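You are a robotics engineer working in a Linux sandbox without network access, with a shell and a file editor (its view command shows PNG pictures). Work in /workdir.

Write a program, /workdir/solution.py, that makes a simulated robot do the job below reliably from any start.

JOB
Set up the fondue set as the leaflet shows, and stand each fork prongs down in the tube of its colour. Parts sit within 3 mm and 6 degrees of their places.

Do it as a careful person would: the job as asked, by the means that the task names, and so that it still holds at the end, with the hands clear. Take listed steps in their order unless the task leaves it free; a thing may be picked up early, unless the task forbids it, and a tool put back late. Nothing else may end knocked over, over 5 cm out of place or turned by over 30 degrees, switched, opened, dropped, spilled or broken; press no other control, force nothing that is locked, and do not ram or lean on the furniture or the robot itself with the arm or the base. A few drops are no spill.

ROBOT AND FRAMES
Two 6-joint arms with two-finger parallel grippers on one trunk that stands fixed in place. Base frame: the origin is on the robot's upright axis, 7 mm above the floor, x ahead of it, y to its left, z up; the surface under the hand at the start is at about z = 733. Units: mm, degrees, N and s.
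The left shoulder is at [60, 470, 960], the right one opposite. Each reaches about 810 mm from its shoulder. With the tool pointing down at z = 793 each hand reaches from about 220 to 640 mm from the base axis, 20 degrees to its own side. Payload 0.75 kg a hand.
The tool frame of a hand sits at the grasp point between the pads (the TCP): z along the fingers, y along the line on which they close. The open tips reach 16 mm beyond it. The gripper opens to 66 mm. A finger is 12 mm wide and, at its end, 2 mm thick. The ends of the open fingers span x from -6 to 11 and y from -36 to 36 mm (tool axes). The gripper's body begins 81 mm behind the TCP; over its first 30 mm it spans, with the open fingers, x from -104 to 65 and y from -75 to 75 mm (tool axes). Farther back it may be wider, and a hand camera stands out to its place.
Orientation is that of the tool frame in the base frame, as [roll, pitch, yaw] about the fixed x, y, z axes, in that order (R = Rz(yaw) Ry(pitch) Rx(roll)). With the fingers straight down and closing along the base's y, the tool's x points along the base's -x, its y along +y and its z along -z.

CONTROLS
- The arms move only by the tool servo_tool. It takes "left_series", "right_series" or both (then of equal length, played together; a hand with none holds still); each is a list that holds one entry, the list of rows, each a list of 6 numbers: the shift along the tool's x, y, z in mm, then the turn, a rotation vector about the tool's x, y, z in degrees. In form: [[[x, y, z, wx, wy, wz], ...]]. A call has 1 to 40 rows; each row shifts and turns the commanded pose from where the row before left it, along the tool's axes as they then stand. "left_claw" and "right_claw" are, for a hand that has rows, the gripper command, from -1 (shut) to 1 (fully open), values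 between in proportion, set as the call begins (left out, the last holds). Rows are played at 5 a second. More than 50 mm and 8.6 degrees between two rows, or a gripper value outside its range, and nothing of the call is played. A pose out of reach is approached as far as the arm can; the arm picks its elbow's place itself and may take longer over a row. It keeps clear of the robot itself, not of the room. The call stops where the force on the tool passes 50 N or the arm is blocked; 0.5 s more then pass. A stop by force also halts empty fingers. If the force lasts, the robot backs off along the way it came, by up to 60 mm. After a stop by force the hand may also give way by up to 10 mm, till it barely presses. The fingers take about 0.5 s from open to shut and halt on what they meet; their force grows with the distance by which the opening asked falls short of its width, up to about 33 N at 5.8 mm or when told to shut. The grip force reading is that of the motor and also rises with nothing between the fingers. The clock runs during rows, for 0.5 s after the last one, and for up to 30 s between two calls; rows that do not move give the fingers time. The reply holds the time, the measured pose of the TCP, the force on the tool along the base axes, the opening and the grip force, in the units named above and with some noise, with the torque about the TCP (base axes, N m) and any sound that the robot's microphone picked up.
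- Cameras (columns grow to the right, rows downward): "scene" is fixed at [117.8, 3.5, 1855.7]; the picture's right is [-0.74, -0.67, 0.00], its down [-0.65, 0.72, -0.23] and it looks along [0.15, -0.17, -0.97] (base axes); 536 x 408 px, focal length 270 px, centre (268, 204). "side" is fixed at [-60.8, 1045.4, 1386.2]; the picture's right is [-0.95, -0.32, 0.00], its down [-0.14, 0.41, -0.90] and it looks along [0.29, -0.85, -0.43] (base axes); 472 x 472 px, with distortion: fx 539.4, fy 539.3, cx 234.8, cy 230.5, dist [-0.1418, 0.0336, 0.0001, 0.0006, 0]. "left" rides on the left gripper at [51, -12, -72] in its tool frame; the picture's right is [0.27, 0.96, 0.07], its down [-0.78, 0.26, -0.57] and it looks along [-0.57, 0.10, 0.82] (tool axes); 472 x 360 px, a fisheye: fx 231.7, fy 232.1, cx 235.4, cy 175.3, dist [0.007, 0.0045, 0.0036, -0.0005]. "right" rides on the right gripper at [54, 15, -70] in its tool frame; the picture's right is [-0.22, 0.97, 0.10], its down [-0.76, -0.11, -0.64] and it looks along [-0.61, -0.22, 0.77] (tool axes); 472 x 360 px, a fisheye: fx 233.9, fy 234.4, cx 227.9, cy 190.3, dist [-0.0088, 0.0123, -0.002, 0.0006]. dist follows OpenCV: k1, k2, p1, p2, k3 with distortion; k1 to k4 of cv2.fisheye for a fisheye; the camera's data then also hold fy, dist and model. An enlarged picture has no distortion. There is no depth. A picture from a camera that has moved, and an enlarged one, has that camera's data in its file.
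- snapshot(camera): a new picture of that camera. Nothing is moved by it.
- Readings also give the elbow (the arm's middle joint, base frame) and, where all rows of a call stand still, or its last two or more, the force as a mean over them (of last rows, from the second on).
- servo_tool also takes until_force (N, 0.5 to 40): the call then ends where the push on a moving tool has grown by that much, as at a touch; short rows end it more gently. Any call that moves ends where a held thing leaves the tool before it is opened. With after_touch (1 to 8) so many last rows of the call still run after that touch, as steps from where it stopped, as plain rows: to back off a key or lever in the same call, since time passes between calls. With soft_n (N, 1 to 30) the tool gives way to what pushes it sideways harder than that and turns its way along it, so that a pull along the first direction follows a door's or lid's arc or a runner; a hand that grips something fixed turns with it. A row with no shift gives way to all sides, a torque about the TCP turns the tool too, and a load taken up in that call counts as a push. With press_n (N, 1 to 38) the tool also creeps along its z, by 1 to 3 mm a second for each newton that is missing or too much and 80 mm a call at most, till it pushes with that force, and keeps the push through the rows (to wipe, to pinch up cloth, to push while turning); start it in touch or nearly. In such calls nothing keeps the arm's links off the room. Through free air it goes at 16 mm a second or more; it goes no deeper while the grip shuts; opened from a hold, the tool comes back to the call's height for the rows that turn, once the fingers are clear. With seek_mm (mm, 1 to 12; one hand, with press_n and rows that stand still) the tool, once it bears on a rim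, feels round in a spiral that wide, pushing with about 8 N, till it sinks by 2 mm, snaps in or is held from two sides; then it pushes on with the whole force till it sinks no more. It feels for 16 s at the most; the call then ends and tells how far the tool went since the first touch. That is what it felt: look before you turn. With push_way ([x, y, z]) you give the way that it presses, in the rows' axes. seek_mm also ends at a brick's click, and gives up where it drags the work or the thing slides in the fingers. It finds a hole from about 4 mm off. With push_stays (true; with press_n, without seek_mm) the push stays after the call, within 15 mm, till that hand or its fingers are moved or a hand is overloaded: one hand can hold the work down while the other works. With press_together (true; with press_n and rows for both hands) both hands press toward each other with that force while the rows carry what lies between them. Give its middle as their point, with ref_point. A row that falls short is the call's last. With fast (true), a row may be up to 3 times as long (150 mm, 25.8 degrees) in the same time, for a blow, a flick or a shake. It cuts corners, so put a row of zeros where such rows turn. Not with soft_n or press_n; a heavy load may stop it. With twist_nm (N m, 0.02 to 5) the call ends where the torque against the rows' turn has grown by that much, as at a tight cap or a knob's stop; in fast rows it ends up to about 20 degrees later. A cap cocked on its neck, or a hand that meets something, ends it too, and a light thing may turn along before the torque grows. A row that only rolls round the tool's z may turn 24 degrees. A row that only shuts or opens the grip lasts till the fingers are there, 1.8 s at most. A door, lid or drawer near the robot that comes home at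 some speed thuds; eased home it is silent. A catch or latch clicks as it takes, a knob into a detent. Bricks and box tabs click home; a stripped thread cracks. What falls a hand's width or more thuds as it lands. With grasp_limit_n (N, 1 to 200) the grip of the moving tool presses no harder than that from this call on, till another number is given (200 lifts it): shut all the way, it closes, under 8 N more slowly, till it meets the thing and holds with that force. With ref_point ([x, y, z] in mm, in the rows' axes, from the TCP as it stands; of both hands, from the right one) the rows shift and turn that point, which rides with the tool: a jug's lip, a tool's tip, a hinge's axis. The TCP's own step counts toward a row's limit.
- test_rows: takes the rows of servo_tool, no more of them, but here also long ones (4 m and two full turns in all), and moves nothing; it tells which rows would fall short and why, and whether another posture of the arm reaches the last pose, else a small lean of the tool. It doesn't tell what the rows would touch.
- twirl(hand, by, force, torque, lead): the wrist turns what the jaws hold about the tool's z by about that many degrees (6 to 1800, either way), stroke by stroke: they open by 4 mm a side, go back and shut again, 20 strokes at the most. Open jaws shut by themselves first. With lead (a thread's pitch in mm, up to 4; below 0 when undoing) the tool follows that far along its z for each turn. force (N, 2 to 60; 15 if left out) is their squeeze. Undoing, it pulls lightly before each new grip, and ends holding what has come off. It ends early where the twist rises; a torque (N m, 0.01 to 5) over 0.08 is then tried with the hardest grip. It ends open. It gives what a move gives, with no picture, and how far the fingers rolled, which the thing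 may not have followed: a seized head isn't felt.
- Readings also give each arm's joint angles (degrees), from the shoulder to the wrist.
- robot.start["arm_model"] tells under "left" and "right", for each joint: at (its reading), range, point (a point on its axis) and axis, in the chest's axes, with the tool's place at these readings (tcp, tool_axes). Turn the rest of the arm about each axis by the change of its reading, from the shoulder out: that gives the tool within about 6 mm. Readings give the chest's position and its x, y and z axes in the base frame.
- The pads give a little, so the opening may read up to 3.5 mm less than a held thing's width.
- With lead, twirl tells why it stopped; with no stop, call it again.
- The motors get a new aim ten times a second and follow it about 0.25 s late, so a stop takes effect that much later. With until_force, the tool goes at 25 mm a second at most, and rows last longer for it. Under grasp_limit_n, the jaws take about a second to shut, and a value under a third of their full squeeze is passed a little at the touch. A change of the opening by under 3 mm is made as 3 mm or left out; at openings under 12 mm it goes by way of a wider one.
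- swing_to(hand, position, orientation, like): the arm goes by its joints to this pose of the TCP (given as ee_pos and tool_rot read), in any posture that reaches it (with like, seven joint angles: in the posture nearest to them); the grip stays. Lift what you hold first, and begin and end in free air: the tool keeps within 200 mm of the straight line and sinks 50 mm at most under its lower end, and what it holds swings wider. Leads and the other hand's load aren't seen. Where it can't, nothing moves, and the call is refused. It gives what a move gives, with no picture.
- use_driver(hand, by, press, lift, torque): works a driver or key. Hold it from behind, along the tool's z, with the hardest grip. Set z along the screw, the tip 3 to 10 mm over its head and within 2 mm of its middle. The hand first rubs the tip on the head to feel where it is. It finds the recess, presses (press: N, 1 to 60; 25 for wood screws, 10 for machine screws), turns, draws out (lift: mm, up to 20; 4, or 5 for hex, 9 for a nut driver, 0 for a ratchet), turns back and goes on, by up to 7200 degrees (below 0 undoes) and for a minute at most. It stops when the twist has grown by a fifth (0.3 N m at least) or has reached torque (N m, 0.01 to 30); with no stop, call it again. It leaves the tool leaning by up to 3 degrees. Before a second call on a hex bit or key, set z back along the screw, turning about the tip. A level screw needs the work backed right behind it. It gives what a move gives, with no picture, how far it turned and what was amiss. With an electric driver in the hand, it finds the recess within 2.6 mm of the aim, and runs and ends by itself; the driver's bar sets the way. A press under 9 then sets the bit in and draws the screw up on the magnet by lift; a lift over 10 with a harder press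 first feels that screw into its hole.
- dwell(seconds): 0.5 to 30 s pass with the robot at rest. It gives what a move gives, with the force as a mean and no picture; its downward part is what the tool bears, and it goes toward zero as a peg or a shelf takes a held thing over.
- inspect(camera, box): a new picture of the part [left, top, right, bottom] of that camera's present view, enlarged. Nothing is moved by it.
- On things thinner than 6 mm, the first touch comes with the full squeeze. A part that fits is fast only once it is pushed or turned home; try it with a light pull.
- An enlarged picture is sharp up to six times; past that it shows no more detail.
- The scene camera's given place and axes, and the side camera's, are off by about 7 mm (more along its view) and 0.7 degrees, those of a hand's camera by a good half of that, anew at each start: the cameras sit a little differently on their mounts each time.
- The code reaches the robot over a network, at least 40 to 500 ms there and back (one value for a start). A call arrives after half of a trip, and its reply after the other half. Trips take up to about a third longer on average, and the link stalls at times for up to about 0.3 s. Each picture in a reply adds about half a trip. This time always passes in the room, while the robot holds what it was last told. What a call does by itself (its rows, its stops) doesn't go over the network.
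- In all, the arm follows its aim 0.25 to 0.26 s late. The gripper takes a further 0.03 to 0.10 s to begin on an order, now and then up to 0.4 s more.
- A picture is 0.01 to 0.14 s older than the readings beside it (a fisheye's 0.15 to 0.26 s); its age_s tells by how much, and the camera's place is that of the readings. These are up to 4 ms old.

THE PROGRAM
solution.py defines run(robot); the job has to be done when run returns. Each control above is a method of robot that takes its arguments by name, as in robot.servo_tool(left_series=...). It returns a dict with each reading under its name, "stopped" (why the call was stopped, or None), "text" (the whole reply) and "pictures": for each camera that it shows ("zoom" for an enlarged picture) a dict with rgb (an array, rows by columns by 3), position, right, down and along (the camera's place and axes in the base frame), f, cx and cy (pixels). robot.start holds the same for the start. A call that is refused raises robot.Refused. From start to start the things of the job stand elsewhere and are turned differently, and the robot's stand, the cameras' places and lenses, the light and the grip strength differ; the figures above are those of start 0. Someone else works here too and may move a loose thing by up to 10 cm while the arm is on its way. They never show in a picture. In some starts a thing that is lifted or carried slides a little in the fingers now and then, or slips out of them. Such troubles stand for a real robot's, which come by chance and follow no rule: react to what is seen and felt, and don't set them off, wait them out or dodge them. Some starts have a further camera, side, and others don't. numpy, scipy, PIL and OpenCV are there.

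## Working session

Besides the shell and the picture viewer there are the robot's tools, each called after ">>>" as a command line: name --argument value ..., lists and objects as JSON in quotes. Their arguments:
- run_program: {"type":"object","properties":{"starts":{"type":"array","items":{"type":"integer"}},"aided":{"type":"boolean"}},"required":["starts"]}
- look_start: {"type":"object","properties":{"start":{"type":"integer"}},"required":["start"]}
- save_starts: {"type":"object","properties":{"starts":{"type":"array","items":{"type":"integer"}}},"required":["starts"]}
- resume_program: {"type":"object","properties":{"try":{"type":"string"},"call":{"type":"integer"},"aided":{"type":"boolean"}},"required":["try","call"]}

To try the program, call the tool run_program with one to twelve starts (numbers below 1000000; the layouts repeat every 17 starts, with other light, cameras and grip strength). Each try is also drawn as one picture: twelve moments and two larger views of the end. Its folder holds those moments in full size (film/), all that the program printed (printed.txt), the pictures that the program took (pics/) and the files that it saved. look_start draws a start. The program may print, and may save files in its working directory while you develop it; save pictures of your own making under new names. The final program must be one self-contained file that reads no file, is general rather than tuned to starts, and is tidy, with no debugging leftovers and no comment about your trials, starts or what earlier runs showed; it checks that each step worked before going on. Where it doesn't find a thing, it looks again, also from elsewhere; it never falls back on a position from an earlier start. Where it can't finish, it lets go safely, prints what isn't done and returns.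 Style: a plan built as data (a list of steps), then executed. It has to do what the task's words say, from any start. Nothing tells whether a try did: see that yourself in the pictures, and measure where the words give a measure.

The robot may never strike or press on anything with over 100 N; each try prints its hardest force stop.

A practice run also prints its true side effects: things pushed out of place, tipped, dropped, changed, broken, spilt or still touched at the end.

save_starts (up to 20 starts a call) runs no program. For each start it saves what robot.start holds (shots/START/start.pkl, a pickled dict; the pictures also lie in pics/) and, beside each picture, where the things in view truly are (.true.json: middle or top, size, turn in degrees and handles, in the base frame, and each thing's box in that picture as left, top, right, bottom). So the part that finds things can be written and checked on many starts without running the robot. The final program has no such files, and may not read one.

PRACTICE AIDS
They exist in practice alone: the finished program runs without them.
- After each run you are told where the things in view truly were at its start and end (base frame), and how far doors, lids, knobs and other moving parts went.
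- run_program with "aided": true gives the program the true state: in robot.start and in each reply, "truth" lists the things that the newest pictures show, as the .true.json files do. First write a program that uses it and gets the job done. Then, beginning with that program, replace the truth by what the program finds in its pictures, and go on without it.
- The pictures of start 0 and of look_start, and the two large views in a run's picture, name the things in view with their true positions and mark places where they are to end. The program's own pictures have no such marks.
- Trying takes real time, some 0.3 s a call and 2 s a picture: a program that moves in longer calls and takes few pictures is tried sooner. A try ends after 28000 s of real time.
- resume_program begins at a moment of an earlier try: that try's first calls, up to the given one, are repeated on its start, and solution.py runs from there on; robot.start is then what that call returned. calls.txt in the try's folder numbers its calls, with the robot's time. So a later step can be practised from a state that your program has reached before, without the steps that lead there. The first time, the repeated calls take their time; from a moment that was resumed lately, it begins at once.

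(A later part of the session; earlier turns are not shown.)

```bash
cd /workdir && wc -l src/*.py && cat lg.sh && cat src/j_work.py
```

```text
   120 src/a_geo.py
   182 src/b_shape.py
   142 src/c_parts.py
   245 src/d_view.py
   101 src/e_belief.py
    96 src/f_top.py
   314 src/g_arm.py
   213 src/h_world.py
   236 src/i_plan.py
   320 src/j_work.py
    75 src/k_main.py
  2044 total
#!/bin/bash
# short view of the logs of a run
for d in runs/$1_start*; do echo "== $d: $(grep -c DONE $d/log.txt) done; $(grep END $d/log.txt)"; grep -E 'TROUBLE|STOPPED|SOUND|Error|NOT FOUND' $d/log.txt | cut -c1-150 | head -${2:-8}; grep -o -E '[a-z]+\*? [0-9./]+ MOVED [0-9. ]+' $d/log.txt | tr '\n' ';' | cut -c1-300; grep DONE $d/log.txt | sed -E 's/.*error ([0-9.]+).*/\1/' | tr '\n' ' '; echo; done


# ---------------------------------------------------------------------------
# Skills: calibrating, finding, picking, placing and recovering
# ---------------------------------------------------------------------------

# Where a part is offered in turn until it goes in: along and across the hand, in units of the step's play.
OFFERS = ((0, 0), (0, 0), (1, 0), (-1, 0), (0, 1), (0, -1), (2, 0), (-2, 0))
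# The parts of the table at which a hand's camera looks for a thing that doesn't show from above.
LOOKOUTS = ((420, -200), (420, 150), (400, -480), (400, 400), (620, -300), (620, 100))


@dataclass
class Step:
    """One part and its place on the slab."""
    text: str
    parts: list             # any loose one of these serves
    place: np.ndarray
    depth: float            # how far the part sinks into, or over, what takes it
    guides: tuple = ()      # the steps whose parts take this one
    after: tuple = ()       # other steps that have to be done first
    play: float = 1.0       # by how many millimetres an offer is moved after one that failed
    allowed: tuple = (3.0, 6.0)     # how far the part may end from its place, and how far turned
    part: Thing = None      # the part that is in the place
    tries: int = 0

    def error(self):
        """How far the part is from its place, as a share of what is allowed."""
        off, kind = inverse(self.place) @ self.part.local, self.part.kind
        yaw = wrap(yaw_of(off), kind.period) if kind.period and not kind.slender else 0.0
        return max(norm(off[:3, 3]) / self.allowed[0], math.hypot(tilt_of(off), yaw) / self.allowed[1])


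class Worker:
    def __init__(self, robot):
        self.robot, self.world = robot, World(robot)
        self.planner = Planner(self.world)
        self.shunned = []       # the grasps that were tried since a step last went well

    # Getting about

    @staticmethod
    def parking(arm):
        return flat(230, 680 * arm.sign, 1080, 50 * arm.sign) @ turn(1, 180)

    def travel(self, arm, tool):
        """Takes a hand to a pose while the other one is out of the way."""
        for other in self.world.arms:
            if other is not arm:
                self.park(other)
        path, arm.ceiling = self.planner.route(arm, tool), -np.inf
        arm.follow(path)
        arm.ceiling = tool[2, 3]

    def park(self, arm):
        if not arm.parked:
            arm.ceiling = -np.inf
            arm.follow(self.planner.route(arm, self.parking(arm)))
            arm.parked = True

    def reset(self, arm):
        """Parks a hand that is high above the table in a way that makes its command known again."""
        arm.swing(self.parking(arm))
        arm.parked = True

    def go_to_see(self, arm, points, distances, seen_from=(), apart=None):
        views = self.planner.viewpoints(arm, points, distances, seen_from, apart)
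        if len(views):
            self.travel(arm, views[0])
        return len(views) > 0

    # Finding things

    def prepare(self):
        """Finds the things and calibrates the arms; returns the tube of each colour."""
        world = self.world
        for arm in world.arms:
            self.reset(arm)
        shot = world.survey()
        self.locate([world.slab])
        for arm in world.arms:
            self.calibrate(arm)
        self.planner.mark_ground()
        return world.tube_colours(shot)

    def calibrate(self, arm):
        """Learns how the camera sits from the fingers, and the errors of the joints from views of the slab."""
        world, seen_from = self.world, []
        for _ in range(3):
            points = apply(world.slab.pose, SLAB.points)
            if not self.go_to_see(arm, points[::20], (170, 230, 300), seen_from, world.slab):
                break
            if not seen_from:
                self.find_mount(arm)
            seen_from.append(arm.joints)
            if not world.look(arm, points, [(world.slab, None)], 1)[world.slab].good:
                raise Trouble("the slab isn't where it was")

    def find_mount(self, arm):
        shot = self.world.enlarge(arm, np.add([-110, -110, 110, 110], [arm.lens["cx"], arm.lens["cy"]] * 2))
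        sighting = Sighting(shot.image, seen_fingers(arm.opening))
        fit = sighting.fit(shot.back @ arm.hand.pose, self.world.belief.doubt(arm.hand, arm.camera))
        if fit.good:
            self.world.absorb(shot, arm.hand, fit)

    def locate(self, parts):
        """One of these that is loose and whose place is known; if there is none, the hands' cameras search."""
        world, parts = self.world, [part for part in parts if not part.seated]
        for x, y in LOOKOUTS:
            if any(part.located for part in parts):
                break
            arm = next(arm for arm in world.arms if arm.sign * y > 0)
            area = apply(world.table.pose, [(x + dx, y + dy, 0) for dx in (-60, 60) for dy in (-60, 60)])
            if self.go_to_see(arm, area, (260, 330)):
                world.search(world.top_shot_by(arm), parts)
        found = [part for part in parts if part.located]
        if not found:
            raise Trouble(f"the {parts[0].name} is nowhere to be seen")
        return min(found, key=lambda part: part.parent is not world.slab)

    @staticmethod
    def near(thing, point, reach=110):
        points = apply(thing.pose, thing.kind.points)
        return points[np.linalg.norm(points - point, axis=1) < reach]

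    # Picking

    def pick(self, thing, move):
        world, arm, grasp = self.world, move.arm, move.grasp

        def tool():
            return thing.pose @ move.spin @ grasp.at

        arm.claw = grasp.opening
        self.travel(arm, shift(z=HOVER) @ tool())
        for height in (HOVER, 13):
            if height < HOVER:
                arm.hover(tool(), TIPS, height, 1.5)
            watched = [world.block, thing] if thing.parent is world.block else [thing]
            fits = world.look(arm, self.near(thing, tool()[:3, 3]), [(each, world.nudge(each)) for each in watched])
            if not fits[thing].good:
                thing.missed.append(thing.middle)
                raise Trouble(f"the {thing.name} isn't where it was")
        arm.hover(tool(), TIPS, 4, 1.2)
        if arm.sink(tool(), TIPS) > 2.5:
            raise Trouble(f"the fingers don't get down to the {thing.name}")
        arm.grip(0)
        if arm.empty or not -4.5 < arm.opening - grasp.width < 3:
            arm.grip(grasp.opening)
            thing.missed.append(thing.middle)
            raise Trouble(f"the fingers didn't close on the {thing.name}")
        self.take(arm, thing, move)
        arm.straight(shift(z=HOVER) @ arm.hand.pose, 8)
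        self.look_in_hand(arm)

    def take(self, arm, thing, move):
        """From now on the thing rides in the hand. The pads have centred it, and may have turned a thin wall."""
        local, spin = inverse(arm.hand.pose) @ thing.pose @ move.spin, adjoint(inverse(move.spin))
        doubt = spin @ self.world.belief.doubt(thing, arm.hand) @ spin.T
        doubt += loose((0.4, 0.6, 0.4, 1, 0.5, 1 if move.grasp.width > 6 else 3.5), move.grasp.at @ shift(z=10))
        local[1, 3] -= (local @ move.grasp.at)[1, 3]
        arm.held, arm.source = thing, thing.middle
        thing.put(arm.hand, local, doubt)
        thing.seated, thing.missed = False, []
        arm.load(thing.kind.mass)

    @staticmethod
    def slide(arm):
        """The covariance of a slide in the fingers."""
        return loose((3, 0.4, 3, 3, 5, 1.5), inverse(arm.held.local) @ shift(z=10))

    def look_in_hand(self, arm):
        thing = arm.held
        for size in (1, 2.5):
            points = self.near(thing, arm.hand.pose[:3, 3], 80 + 30 * size)
            if self.world.look(arm, points, [(thing, size ** 2 * self.slide(arm))])[thing].good:
                return
        raise Trouble(f"the {thing.name} doesn't sit in the hand as it should")

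    # Placing

    def set_down(self, arm, places, costs=0.0):
        """Sets the held thing down at the best of these places on the table."""
        thing, place = arm.held, self.planner.place_for(arm, places, 25, costs)
        self.travel(arm, shift(z=25) @ place @ inverse(thing.local))
        self.world.look(arm, self.near(thing, arm.hand.pose[:3, 3], 190), [(thing, self.slide(arm))])
        tool = place @ inverse(thing.local)
        arm.hover(tool, TIPS, 4, 3)
        if arm.sink(tool, TIPS, 1) > 10:
            raise Trouble(f"the {thing.name} doesn't get down to the table")
        self.let_go(arm, place, self.world.table, TIPS)
        self.world.look(arm, self.near(thing, arm.hand.pose[:3, 3], 190), [(thing, self.world.nudge(thing))])

    def target_of(self, step):
        """The step's place, shifted with the parts that take it."""
        shifts = [(guide.part.local - guide.place)[:2, 3] for guide in step.guides]
        return self.world.slab.pose @ shift(*np.mean(shifts or [(0, 0)], 0)) @ step.place

    def look_at_place(self, arm, step, height):
        """Measures the held part against what takes it."""
        world, thing = self.world, arm.held
        takers = [world.slab] + [guide.part for guide in step.guides]
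        things = [(taker, world.nudge(taker, 2, 1)) for taker in takers] + [(thing, self.slide(arm))]
        below = max(height - step.depth + 10, 0) * UP
        points = self.near(thing, arm.hand.pose[:3, 3], 190)
        fits = world.look(arm, np.vstack([points, points - below]), things)
        if not any(fits[taker].good for taker in takers) and not fits[world.slab].hidden:
            raise Trouble("the slab isn't where it was")
        if not fits[thing].good:
            self.look_in_hand(arm)
        if thing.kind.slender:
            points = self.near(thing, thing.pose[:3, 3], 50)
            world.look(arm, np.vstack([points, points - below]), [(world.slab, None), (thing, None)], 1)

    def insert(self, arm, step):
        """Brings the held part down into its place and lets go."""
        thing, rise, target = arm.held, step.depth + 25, self.target_of(step)
        spin = inverse(target) @ self.planner.place_for(arm, target @ thing.kind.turns, rise)

        def aim(along=0, across=0):
            tool = self.target_of(step) @ spin @ inverse(thing.local)
            aside = step.play * (across * tool[:3, 1] + along * np.cross(tool[:3, 1], UP))
            return shift(*aside[:2]) @ tool, thing.local[:3, 3]

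        self.travel(arm, shift(z=rise) @ aim()[0])
        self.look_at_place(arm, step, rise)
        for offer in OFFERS:
            self.planner.place_for(arm, (self.target_of(step) @ spin)[None], rise)
            arm.hover(*aim(), step.depth + 7, 1.5)
            self.look_at_place(arm, step, step.depth + 7)
            arm.hover(*aim(*offer), step.depth + 2.5, 0.7)
            if arm.sink(*aim(*offer), 2) < 4:
                break
        else:
            raise Trouble(f"the {thing.name} doesn't go into its place")
        arm.hover(*aim(*offer), 2, 0.8, 3, free=False)
        self.let_go(arm, self.target_of(step) @ spin, self.world.slab, thing.local[:3, 3])

    def let_go(self, arm, target, onto, point):
        """Lets the held thing bear, opens the fingers and lifts the hand clear."""
        thing = arm.held
        arm.load(0.0)
        arm.creep(shift(z=-1.5 - min(arm.offset(target @ inverse(thing.local), point)[2], 4)) @ arm.hand.pose,
                  point, free=False)
        turned = turn(2, yaw_of(thing.pose @ inverse(target))) @ target
        place = pose([*thing.pose[:2, 3], target[2, 3]], turned[:3, :3])
        arm.held = None
        thing.put(onto, inverse(onto.pose) @ place, loose((0, 0, 0.3, 0.3, 0.3, 0), upright_at(place, (0, 0, 0))))
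        thing.loosen(self.world.nudge(thing, 1, 1.5))
        arm.grip(min(arm.opening + RELEASE, WIDEST))
        top = apply(place, thing.kind.points)[:, 2].max()
        arm.straight(shift(z=max(HOVER, top + 20 - apply(arm.hand.pose, TIPS)[2])) @ arm.hand.pose, 10)

    def look_at_seated(self, arm, thing):
        """Measures a part that was put in its place, from other sides if it doesn't show."""
        world, seen_from = self.world, []
        if thing.kind.slender:
            thing.loosen(loose((1, 1, 0.5, 3, 3, 10), shift(z=25)))
        settling = loose((3, 3, 3, 3, 3, 3 if thing.kind.period else 0))
        while True:
            points = self.near(thing, thing.middle)
            if world.look(arm, points, [(world.slab, None), (thing, settling)])[thing].good:
                return
            seen_from.append(arm.joints)
            if len(seen_from) > 2 or not self.go_to_see(arm, points[::5], (110, 160), seen_from, thing):
                thing.lose()
                raise Trouble(f"the {thing.name} didn't stay in its place")

    def install(self, step):
        """Carries out one step, by way of the table if no single grasp serves."""
        self.locate([self.world.slab])
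        thing = self.locate(step.parts)
        for _ in range(3):
            move = self.planner.move_for(thing, self.target_of(step), step.depth + 25, self.shunned)
            self.shunned.append(move.grasp)
            self.pick(thing, move)
            if move.spot is None:
                self.insert(move.arm, step)
                self.look_at_seated(move.arm, thing)
                thing.seated, step.part = True, thing
                return
            self.set_down(move.arm, move.spot @ thing.kind.turns)
            self.shunned.pop()
            self.park(move.arm)
        raise Trouble(f"the {thing.name} doesn't come within reach of its place")

    # Recovering

    def free_hand(self, arm):
        """Brings a hand out of where it is, and sets down what it still holds."""
        if arm.held and arm.empty:
            arm.load(0.0)
            arm.held.lose()
            arm.held = None
        rise, arm.ceiling = arm.ceiling - arm.hand.pose[2, 3], -np.inf
        if rise > 5:
            arm.straight(shift(z=rise) @ arm.hand.pose, 10)
        if arm.held:
            places, costs = self.planner.free_places(arm.held)
            costs += np.linalg.norm(carried(places, arm.held.shape.middle[None])[:, 0] - arm.source, axis=1) / 150
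            self.set_down(arm, places, costs)

    def recover(self):
        """After a trouble: both hands empty and parked."""
        for arm in self.world.arms:
            if not arm.parked:
                self.free_hand(arm)
                self.park(arm)
                self.reset(arm)

    def give_up(self):
        """The last resort: a hand lowers what it holds until it bears on something, and lets go."""
        for arm in self.world.arms:
            if arm.held:
                lowest = apply(arm.held.pose, arm.held.kind.points)[:, 2].min()
                start = arm.hand.pose
                arm.sink(shift(z=self.world.table.pose[2, 3] - lowest) @ start, TIPS)
                arm.held = None
                arm.grip(WIDEST)
                arm.straight(shift(z=HOVER) @ start)
```

```bash
cd /workdir && cat src/k_main.py src/h_world.py
```

```text
# ---------------------------------------------------------------------------
# The plan, and carrying it out
# ---------------------------------------------------------------------------

TRIES = 6


def make_plan(world, tubes):
    """The steps of the leaflet. Sockets and tubes are filled from the far side to the near one."""
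    def farness(place):
        return -norm((world.slab.pose @ place)[:2, 3] - world.arms[0].shoulder[:2, 3])

    seat = SEAT @ FLOOR
    cup = Step("set the burner cup in its seat", [world.cup], seat @ turn(2, -15), 6)
    tin = Step("put the fuel tin in the cup", [world.tin], seat @ shift(z=4), 18, (cup,))
    cover = Step("put the cover on the burner", [world.cover], seat @ flat(0, 0, 22, 15), 10, (cup, tin))
    legs = [Step("stand a leg in its socket", world.legs, socket @ FLOOR, 23, after=(cover,))
            for socket in sorted(SOCKETS, key=farness)]
    ring = Step("set the iron ring on the legs", [world.ring], seat @ shift(z=80), 9, tuple(legs), (cover,))
    pot = Step("set the caquelon on the ring", [world.pot], seat @ shift(z=85), 4, (ring,))
    forks = [Step(f"stand the {fork.name} in its tube", [fork], tubes[fork.colour] @ FLOOR, 70,
                  play=3.0, allowed=(10.0, 14.0))
             for fork in sorted(world.forks, key=lambda fork: farness(tubes[fork.colour]))]
    return [cup, tin, cover, *legs, ring, pot, *forks]


def attempt(worker, action, *arguments):
    """The result of an action, or None after a trouble, from which the worker then recovers."""
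    troubles = (Trouble, worker.robot.Refused, np.linalg.LinAlgError)
    try:
        return action(*arguments)
    except troubles as trouble:
        print(f"Trouble: {trouble}.")
    for remedy in (worker.recover, worker.recover, worker.recover, worker.give_up):
        try:
            remedy()
            break
        except troubles as trouble:
            print(f"Trouble while recovering: {trouble}.")
    return None


def review(worker, plan):
    """Looks at the work with the hands clear. A step whose part is out of place counts as not done;
    one that is only just within its limits is done anew while tries are left and nothing rests on it."""
    for arm in worker.world.arms:
        worker.park(arm)
    worker.world.survey()
    for step in plan:
        covered = any(later.part and any(step is other for other in later.guides + later.after) for later in plan)
        if step.part and not covered and step.error() > min(0.6 + 0.1 * step.tries, 1.0):
            print(f"The {step.part.name} isn't well in its place.")
            step.part.seated, step.part = False, None


def next_step(plan):
    return next((step for step in plan if not step.part and step.tries < TRIES
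                 and all(other.part for other in step.guides + step.after)), None)


def run(robot):
    worker = Worker(robot)
    tubes = next(filter(None, (attempt(worker, worker.prepare) for _ in range(TRIES))), None)
    if not tubes:
        print("Not done: everything, since the slab wasn't found.")
        return
    plan = make_plan(worker.world, tubes)
    while step := next_step(plan):
        step.tries += 1
        attempt(worker, worker.install, step)
        attempt(worker, review, worker, plan)
    undone = [step.text for step in plan if not step.part or step.error() > 1]
    print("Not done: " + "; ".join(undone) + "." if undone else "The fondue set is set up.")


# ---------------------------------------------------------------------------
# The world: all things, and looking at them
# ---------------------------------------------------------------------------

@dataclass
class Shot:
    """A picture, the frame of its camera, and the arm that carries the camera."""
    image: Image
    camera: Frame
    arm: Arm = None

    @property
    def back(self):
        """The base frame in the picture's axes."""
        return inverse(self.camera.pose @ self.image.turned)


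def upright_at(place, point):
    """Level axes at a point of a thing that has this pose, in the thing's own frame."""
    return inverse(place) @ shift(*apply(place, point))


class World:
    def __init__(self, robot):
        self.robot, self.belief = robot, Belief()
        self.table = Frame(self.belief, None, shift(z=733), loose((0, 0, 8, 0.03, 0.03, 0)))
        self.overview = robot.start["pictures"]["scene"]
        self.overhead = Frame(self.belief, None, camera_pose(self.overview), loose((7, 7, 12, 0.7, 0.7, 0.7)))
        self.arms = [Arm(robot, self.belief, side) for side in ("right", "left")]
        self.things = [Thing(self.belief, kind) for kind in (SLAB, LEAFLET, POT, RING, REST, BLOCK, COVER, CUP, TIN)]
        (self.slab, self.leaflet, self.pot, self.ring, self.rest, self.block,
         self.cover, self.cup, self.tin) = self.things
        self.forks = [Thing(self.belief, FORK, colour) for colour in COLOURS]
        self.legs = [Thing(self.belief, LEG) for _ in SOCKETS]
        self.things += self.forks + self.legs

    def others(self, thing=None):
        return [other for other in self.things if other.located and other is not thing]

    def screens(self, shot, thing):
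        """All that may hide a thing in a picture."""
        back = shot.back
        screens = [(other.shape, back @ other.pose, 0.8) for other in self.others(thing)]
        for arm in self.arms:
            if arm is shot.arm:
                screens.append((whole_fingers(round(arm.opening)), back @ arm.hand.pose, 0.5))
            elif not arm.parked:
                screens += [(shape, back @ place, 2.0) for shape, place in arm.body()]
        return screens

    def absorb(self, shot, thing, fit):
        self.belief.absorb(thing, shot.camera, shot.image.turned @ fit.at, fit.information, fit.pull)

    def measure(self, shot, thing, jolt=None, news=True):
        """Fits a thing to a picture; a jolt is how it may have been shifted. A good fit is taken in
        if it shows such a shift, or if the view is a new one."""
        screens, expected = self.screens(shot, thing), shot.back @ thing.pose
        covariance = self.belief.doubt(thing, shot.camera)

        def best_fit(doubt):
            return max((Sighting(shot.image, shape, screens).fit(expected, doubt)
                        for shape in (thing.shape, *thing.kind.variants)), key=lambda fit: fit.score)

        fit = best_fit(covariance)
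        if jolt is not None:
            shifted = best_fit(covariance + jolt)
            if shifted.good and shifted.score > fit.score + 0.04 and shifted.length > max(0.6 * fit.length, 25):
                thing.loosen(jolt)
                fit, news = shifted, True
        if fit.good and news:
            self.absorb(shot, thing, fit)
        return fit

    def shots(self, arm, points, most=2, widest=220):
        """Enlarged pictures from a hand's camera that cover the points."""
        size, pixels = np.array(arm.lens["rgb"].shape[1::-1]), arm.fisheye(points)
        pixels = pixels[((pixels > 0) & (pixels < size)).all(1) & (np.linalg.norm(pixels - size / 2, axis=1) < 215)]
        groups = [pixels] if len(pixels) else []
        while 0 < len(groups) < most and np.ptp(groups[0], axis=0).max() > widest:
            along = groups[0][:, np.ptp(groups[0], axis=0).argmax()]
            first = along < (along.min() + along.max()) / 2
            groups = sorted([groups[0][first], groups[0][~first], *groups[1:]], key=lambda g: -np.ptp(g, axis=0).max())
        found = []
        for group in groups:
            half = np.clip(np.ptp(group, axis=0).max() / 2 + 12, 50, widest / 2 + 20)
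            middle = np.clip((group.min(0) + group.max(0)) / 2, half, size - half)
            found.append(self.enlarge(arm, [*(middle - half), *(middle + half)]))
        return found

    def zoom(self, arm, box):
        picture = self.robot.inspect(camera=arm.side, box=[float(side) for side in box])["pictures"]["zoom"]
        arm.note_tool(camera_pose(picture) @ inverse(arm.camera.nominal))
        return picture

    def enlarge(self, arm, box):
        return Shot(Image(self.zoom(arm, box)), arm.camera, arm)

    def look(self, arm, points, things, most=2):
        """Measures things (each with its jolt) round the points; returns the most telling fit of each."""
        shots = self.shots(arm, points, most)
        return {thing: max([self.measure(shot, thing, jolt) for shot in shots] or [Fit(HERE)],
                           key=lambda fit: (fit.good, fit.length)) for thing, jolt in things}

    def top_shot(self):
        """The table from the overhead camera."""
        height = self.table.pose[2, 3]
        whole = self.robot.snapshot(camera="scene")["pictures"]["scene"]
        tiles = [self.robot.inspect(camera="scene", box=box)["pictures"]["zoom"] for box in tile_boxes(whole, height)]
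        return Shot(join_tiles(whole, tiles, self.overhead.pose, height), self.overhead)

    def top_shot_by(self, arm):
        """The table as far as a hand's camera sees it."""
        size = np.array(arm.lens["rgb"].shape[1::-1])
        corners = [size * (x, y) for x in (0.08, 0.44) for y in (0.03, 0.49)]
        tiles = [self.zoom(arm, [*corner, *(corner + 0.48 * size)]) for corner in corners]
        return Shot(join_tiles(tiles[0], tiles[1:], arm.camera.pose, self.table.pose[2, 3]), arm.camera, arm)

    def survey(self):
        """Checks from above that the things are where they are believed to be, and searches for the others."""
        shot = self.top_shot()
        for thing in self.others():
            fit = self.measure(shot, thing, self.nudge(thing), news=False)
            gone = thing.parent is self.table and not (fit.good or fit.hidden)
            if gone or thing.misses_at(thing.pose) > 1:
                thing.parent = None
        self.search(shot, self.things)
        return shot

    def search(self, shot, things):
        lost = [thing for thing in things if thing.parent is None]
        search = TopSearch(shot.image) if lost else None
        for thing in lost:
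            if thing.kind is LEG and self.block.located and not thing.missed:
                thing.put(self.block, BLOCK_HOLES[self.legs.index(thing)], loose((0.4, 0.4, 0.3, 1, 1, 0)))
            else:
                self.find(shot, search, thing)

    def nudge(self, thing, distance=5.0, angle=5.0):
        """The covariance of a push along the table."""
        lying = tilt_of(thing.pose) > 45
        return loose((distance, distance, 0, 0, 0, angle if thing.kind.period or lying else 0),
                     upright_at(thing.pose, thing.shape.middle * lying))

    def grey(self, shot):
        """The tone of the slab's top."""
        spots = [[x, y, 15] for x in range(30, 90, 10) for y in range(-80, 81, 10)]
        tones = shot.image.colours(apply(shot.back @ self.slab.pose, spots)) if self.slab.located else []
        return np.median(tones, 0) if len(tones) else np.zeros(3)

    def weights(self, shot, search, thing):
        """How likely it is, from what else lies there and from the colour, that the anchor is over each cell."""
        cells = search.cells.reshape(-1, 3)
        weights = np.ones(len(cells))
        if thing is self.rest:
            weights *= np.linalg.norm(cells - self.ring.local[:3, 3], axis=1) < 30 if self.ring.located else 0
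        else:
            eye = inverse(shot.back)[:3, 3]
            for other in self.others(thing):
                back = inverse(other.pose)
                covered = other.shape.hides(apply(back @ self.table.pose, cells), apply(back, eye), 0.0)
                weights[covered] *= 0.6 if other in (self.slab, self.rest) else 0.2
        if thing is self.leaflet and self.slab.located:
            weights *= cells[:, 0] > self.slab.local[0, 3] - 50
        if thing.colour:
            pixels = shot.image.pixels(apply(shot.back @ self.table.pose, search.cells + [0, 0, 12]))
            tones = cv2.remap(shot.image.smooth(1.5), pixels.astype(np.float32), None, cv2.INTER_LINEAR)
            weights *= likeness(tones, self.grey(shot), thing.colour).ravel()
        return weights.reshape(search.cells.shape[:2])

    def find(self, shot, search, thing):
        """Searches the table for a thing and gives it its place."""
        kind, table = thing.kind, shot.back @ self.table.pose
        sighting = Sighting(shot.image, thing.shape, self.screens(shot, thing))
        weights = self.weights(shot, search, thing)
        pitch, fits = max(2.0, 170 / (kind.shape.radius + norm(kind.anchor - kind.shape.middle))), []
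        for rest in kind.rests:
            period = kind.period if tilt_of(rest) < 45 else 360
            yaws = yaw_of(thing.local) + np.arange(-period / 2, period / 2 or 1, pitch)
            if kind is LEAFLET:
                yaws = np.arange(-135, -45, pitch)
            for place in search.candidates(table, kind, rest, yaws, weights, 4):
                sigma = (25 if kind is LEAFLET else 2.5, 2.5, 8, 0.5, 0.5, pitch if period else 0)
                about = HERE if kind is LEAFLET else upright_at(place, kind.anchor)
                fits.append((sighting.fit(table @ place, loose(sigma, about)), place, period))
        for fit, place, _ in fits:
            fit.score *= 0.8 ** thing.misses_at(self.table.pose @ place) * (fit.length > 1.5 * kind.shape.radius)
        fit, place, period = max(fits, key=lambda entry: entry[0].score, default=(Fit(HERE), HERE, 0))
        if fit.good:
            lifted, sigma = self.footing(thing, place)
            thing.put(self.table, lifted, loose((40, 40, *sigma, 20 if period else 0), upright_at(place, kind.anchor)))
            self.absorb(shot, thing, fit)

    def footing(self, thing, place):
        """The pose of a thing on what lies under it, and the doubt about its height and its tilt."""
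        if thing is self.leaflet:
            return place, (3, 2, 2)
        if thing is self.ring and (not self.rest.located or gap(self.rest.local, place)[0] < 25):
            return shift(z=12) @ place, (0.3, 0.2, 0.2)
        points = apply(self.table.pose @ place, thing.kind.points)
        touched = [other for other in self.others(thing) if thing.kind.grasps
                   and other.shape.distance(apply(inverse(other.pose), points)).min() < -4]
        return (shift(z=10) @ place, (8, 8, 8)) if touched else (place, (0.2, 0.15, 0.15))

    def tube_colours(self, shot):
        """The tube that belongs to each colour."""
        rim = [polar(8.2, angle, 72)[:3, 3] for angle in range(0, 360, 20)]
        tones = [shot.image.colours(apply(shot.back @ self.slab.pose @ tube, rim)) for tube in TUBES]
        shades = np.array([chroma(np.median(t, 0) - self.grey(shot)) if len(t) else np.zeros(2) for t in tones])
        order = max(itertools.permutations(range(len(TUBES))),
                    key=lambda order: (shades[list(order)] * list(COLOURS.values())).sum())
        return {colour: TUBES[k] for colour, k in zip(COLOURS, order)}
```

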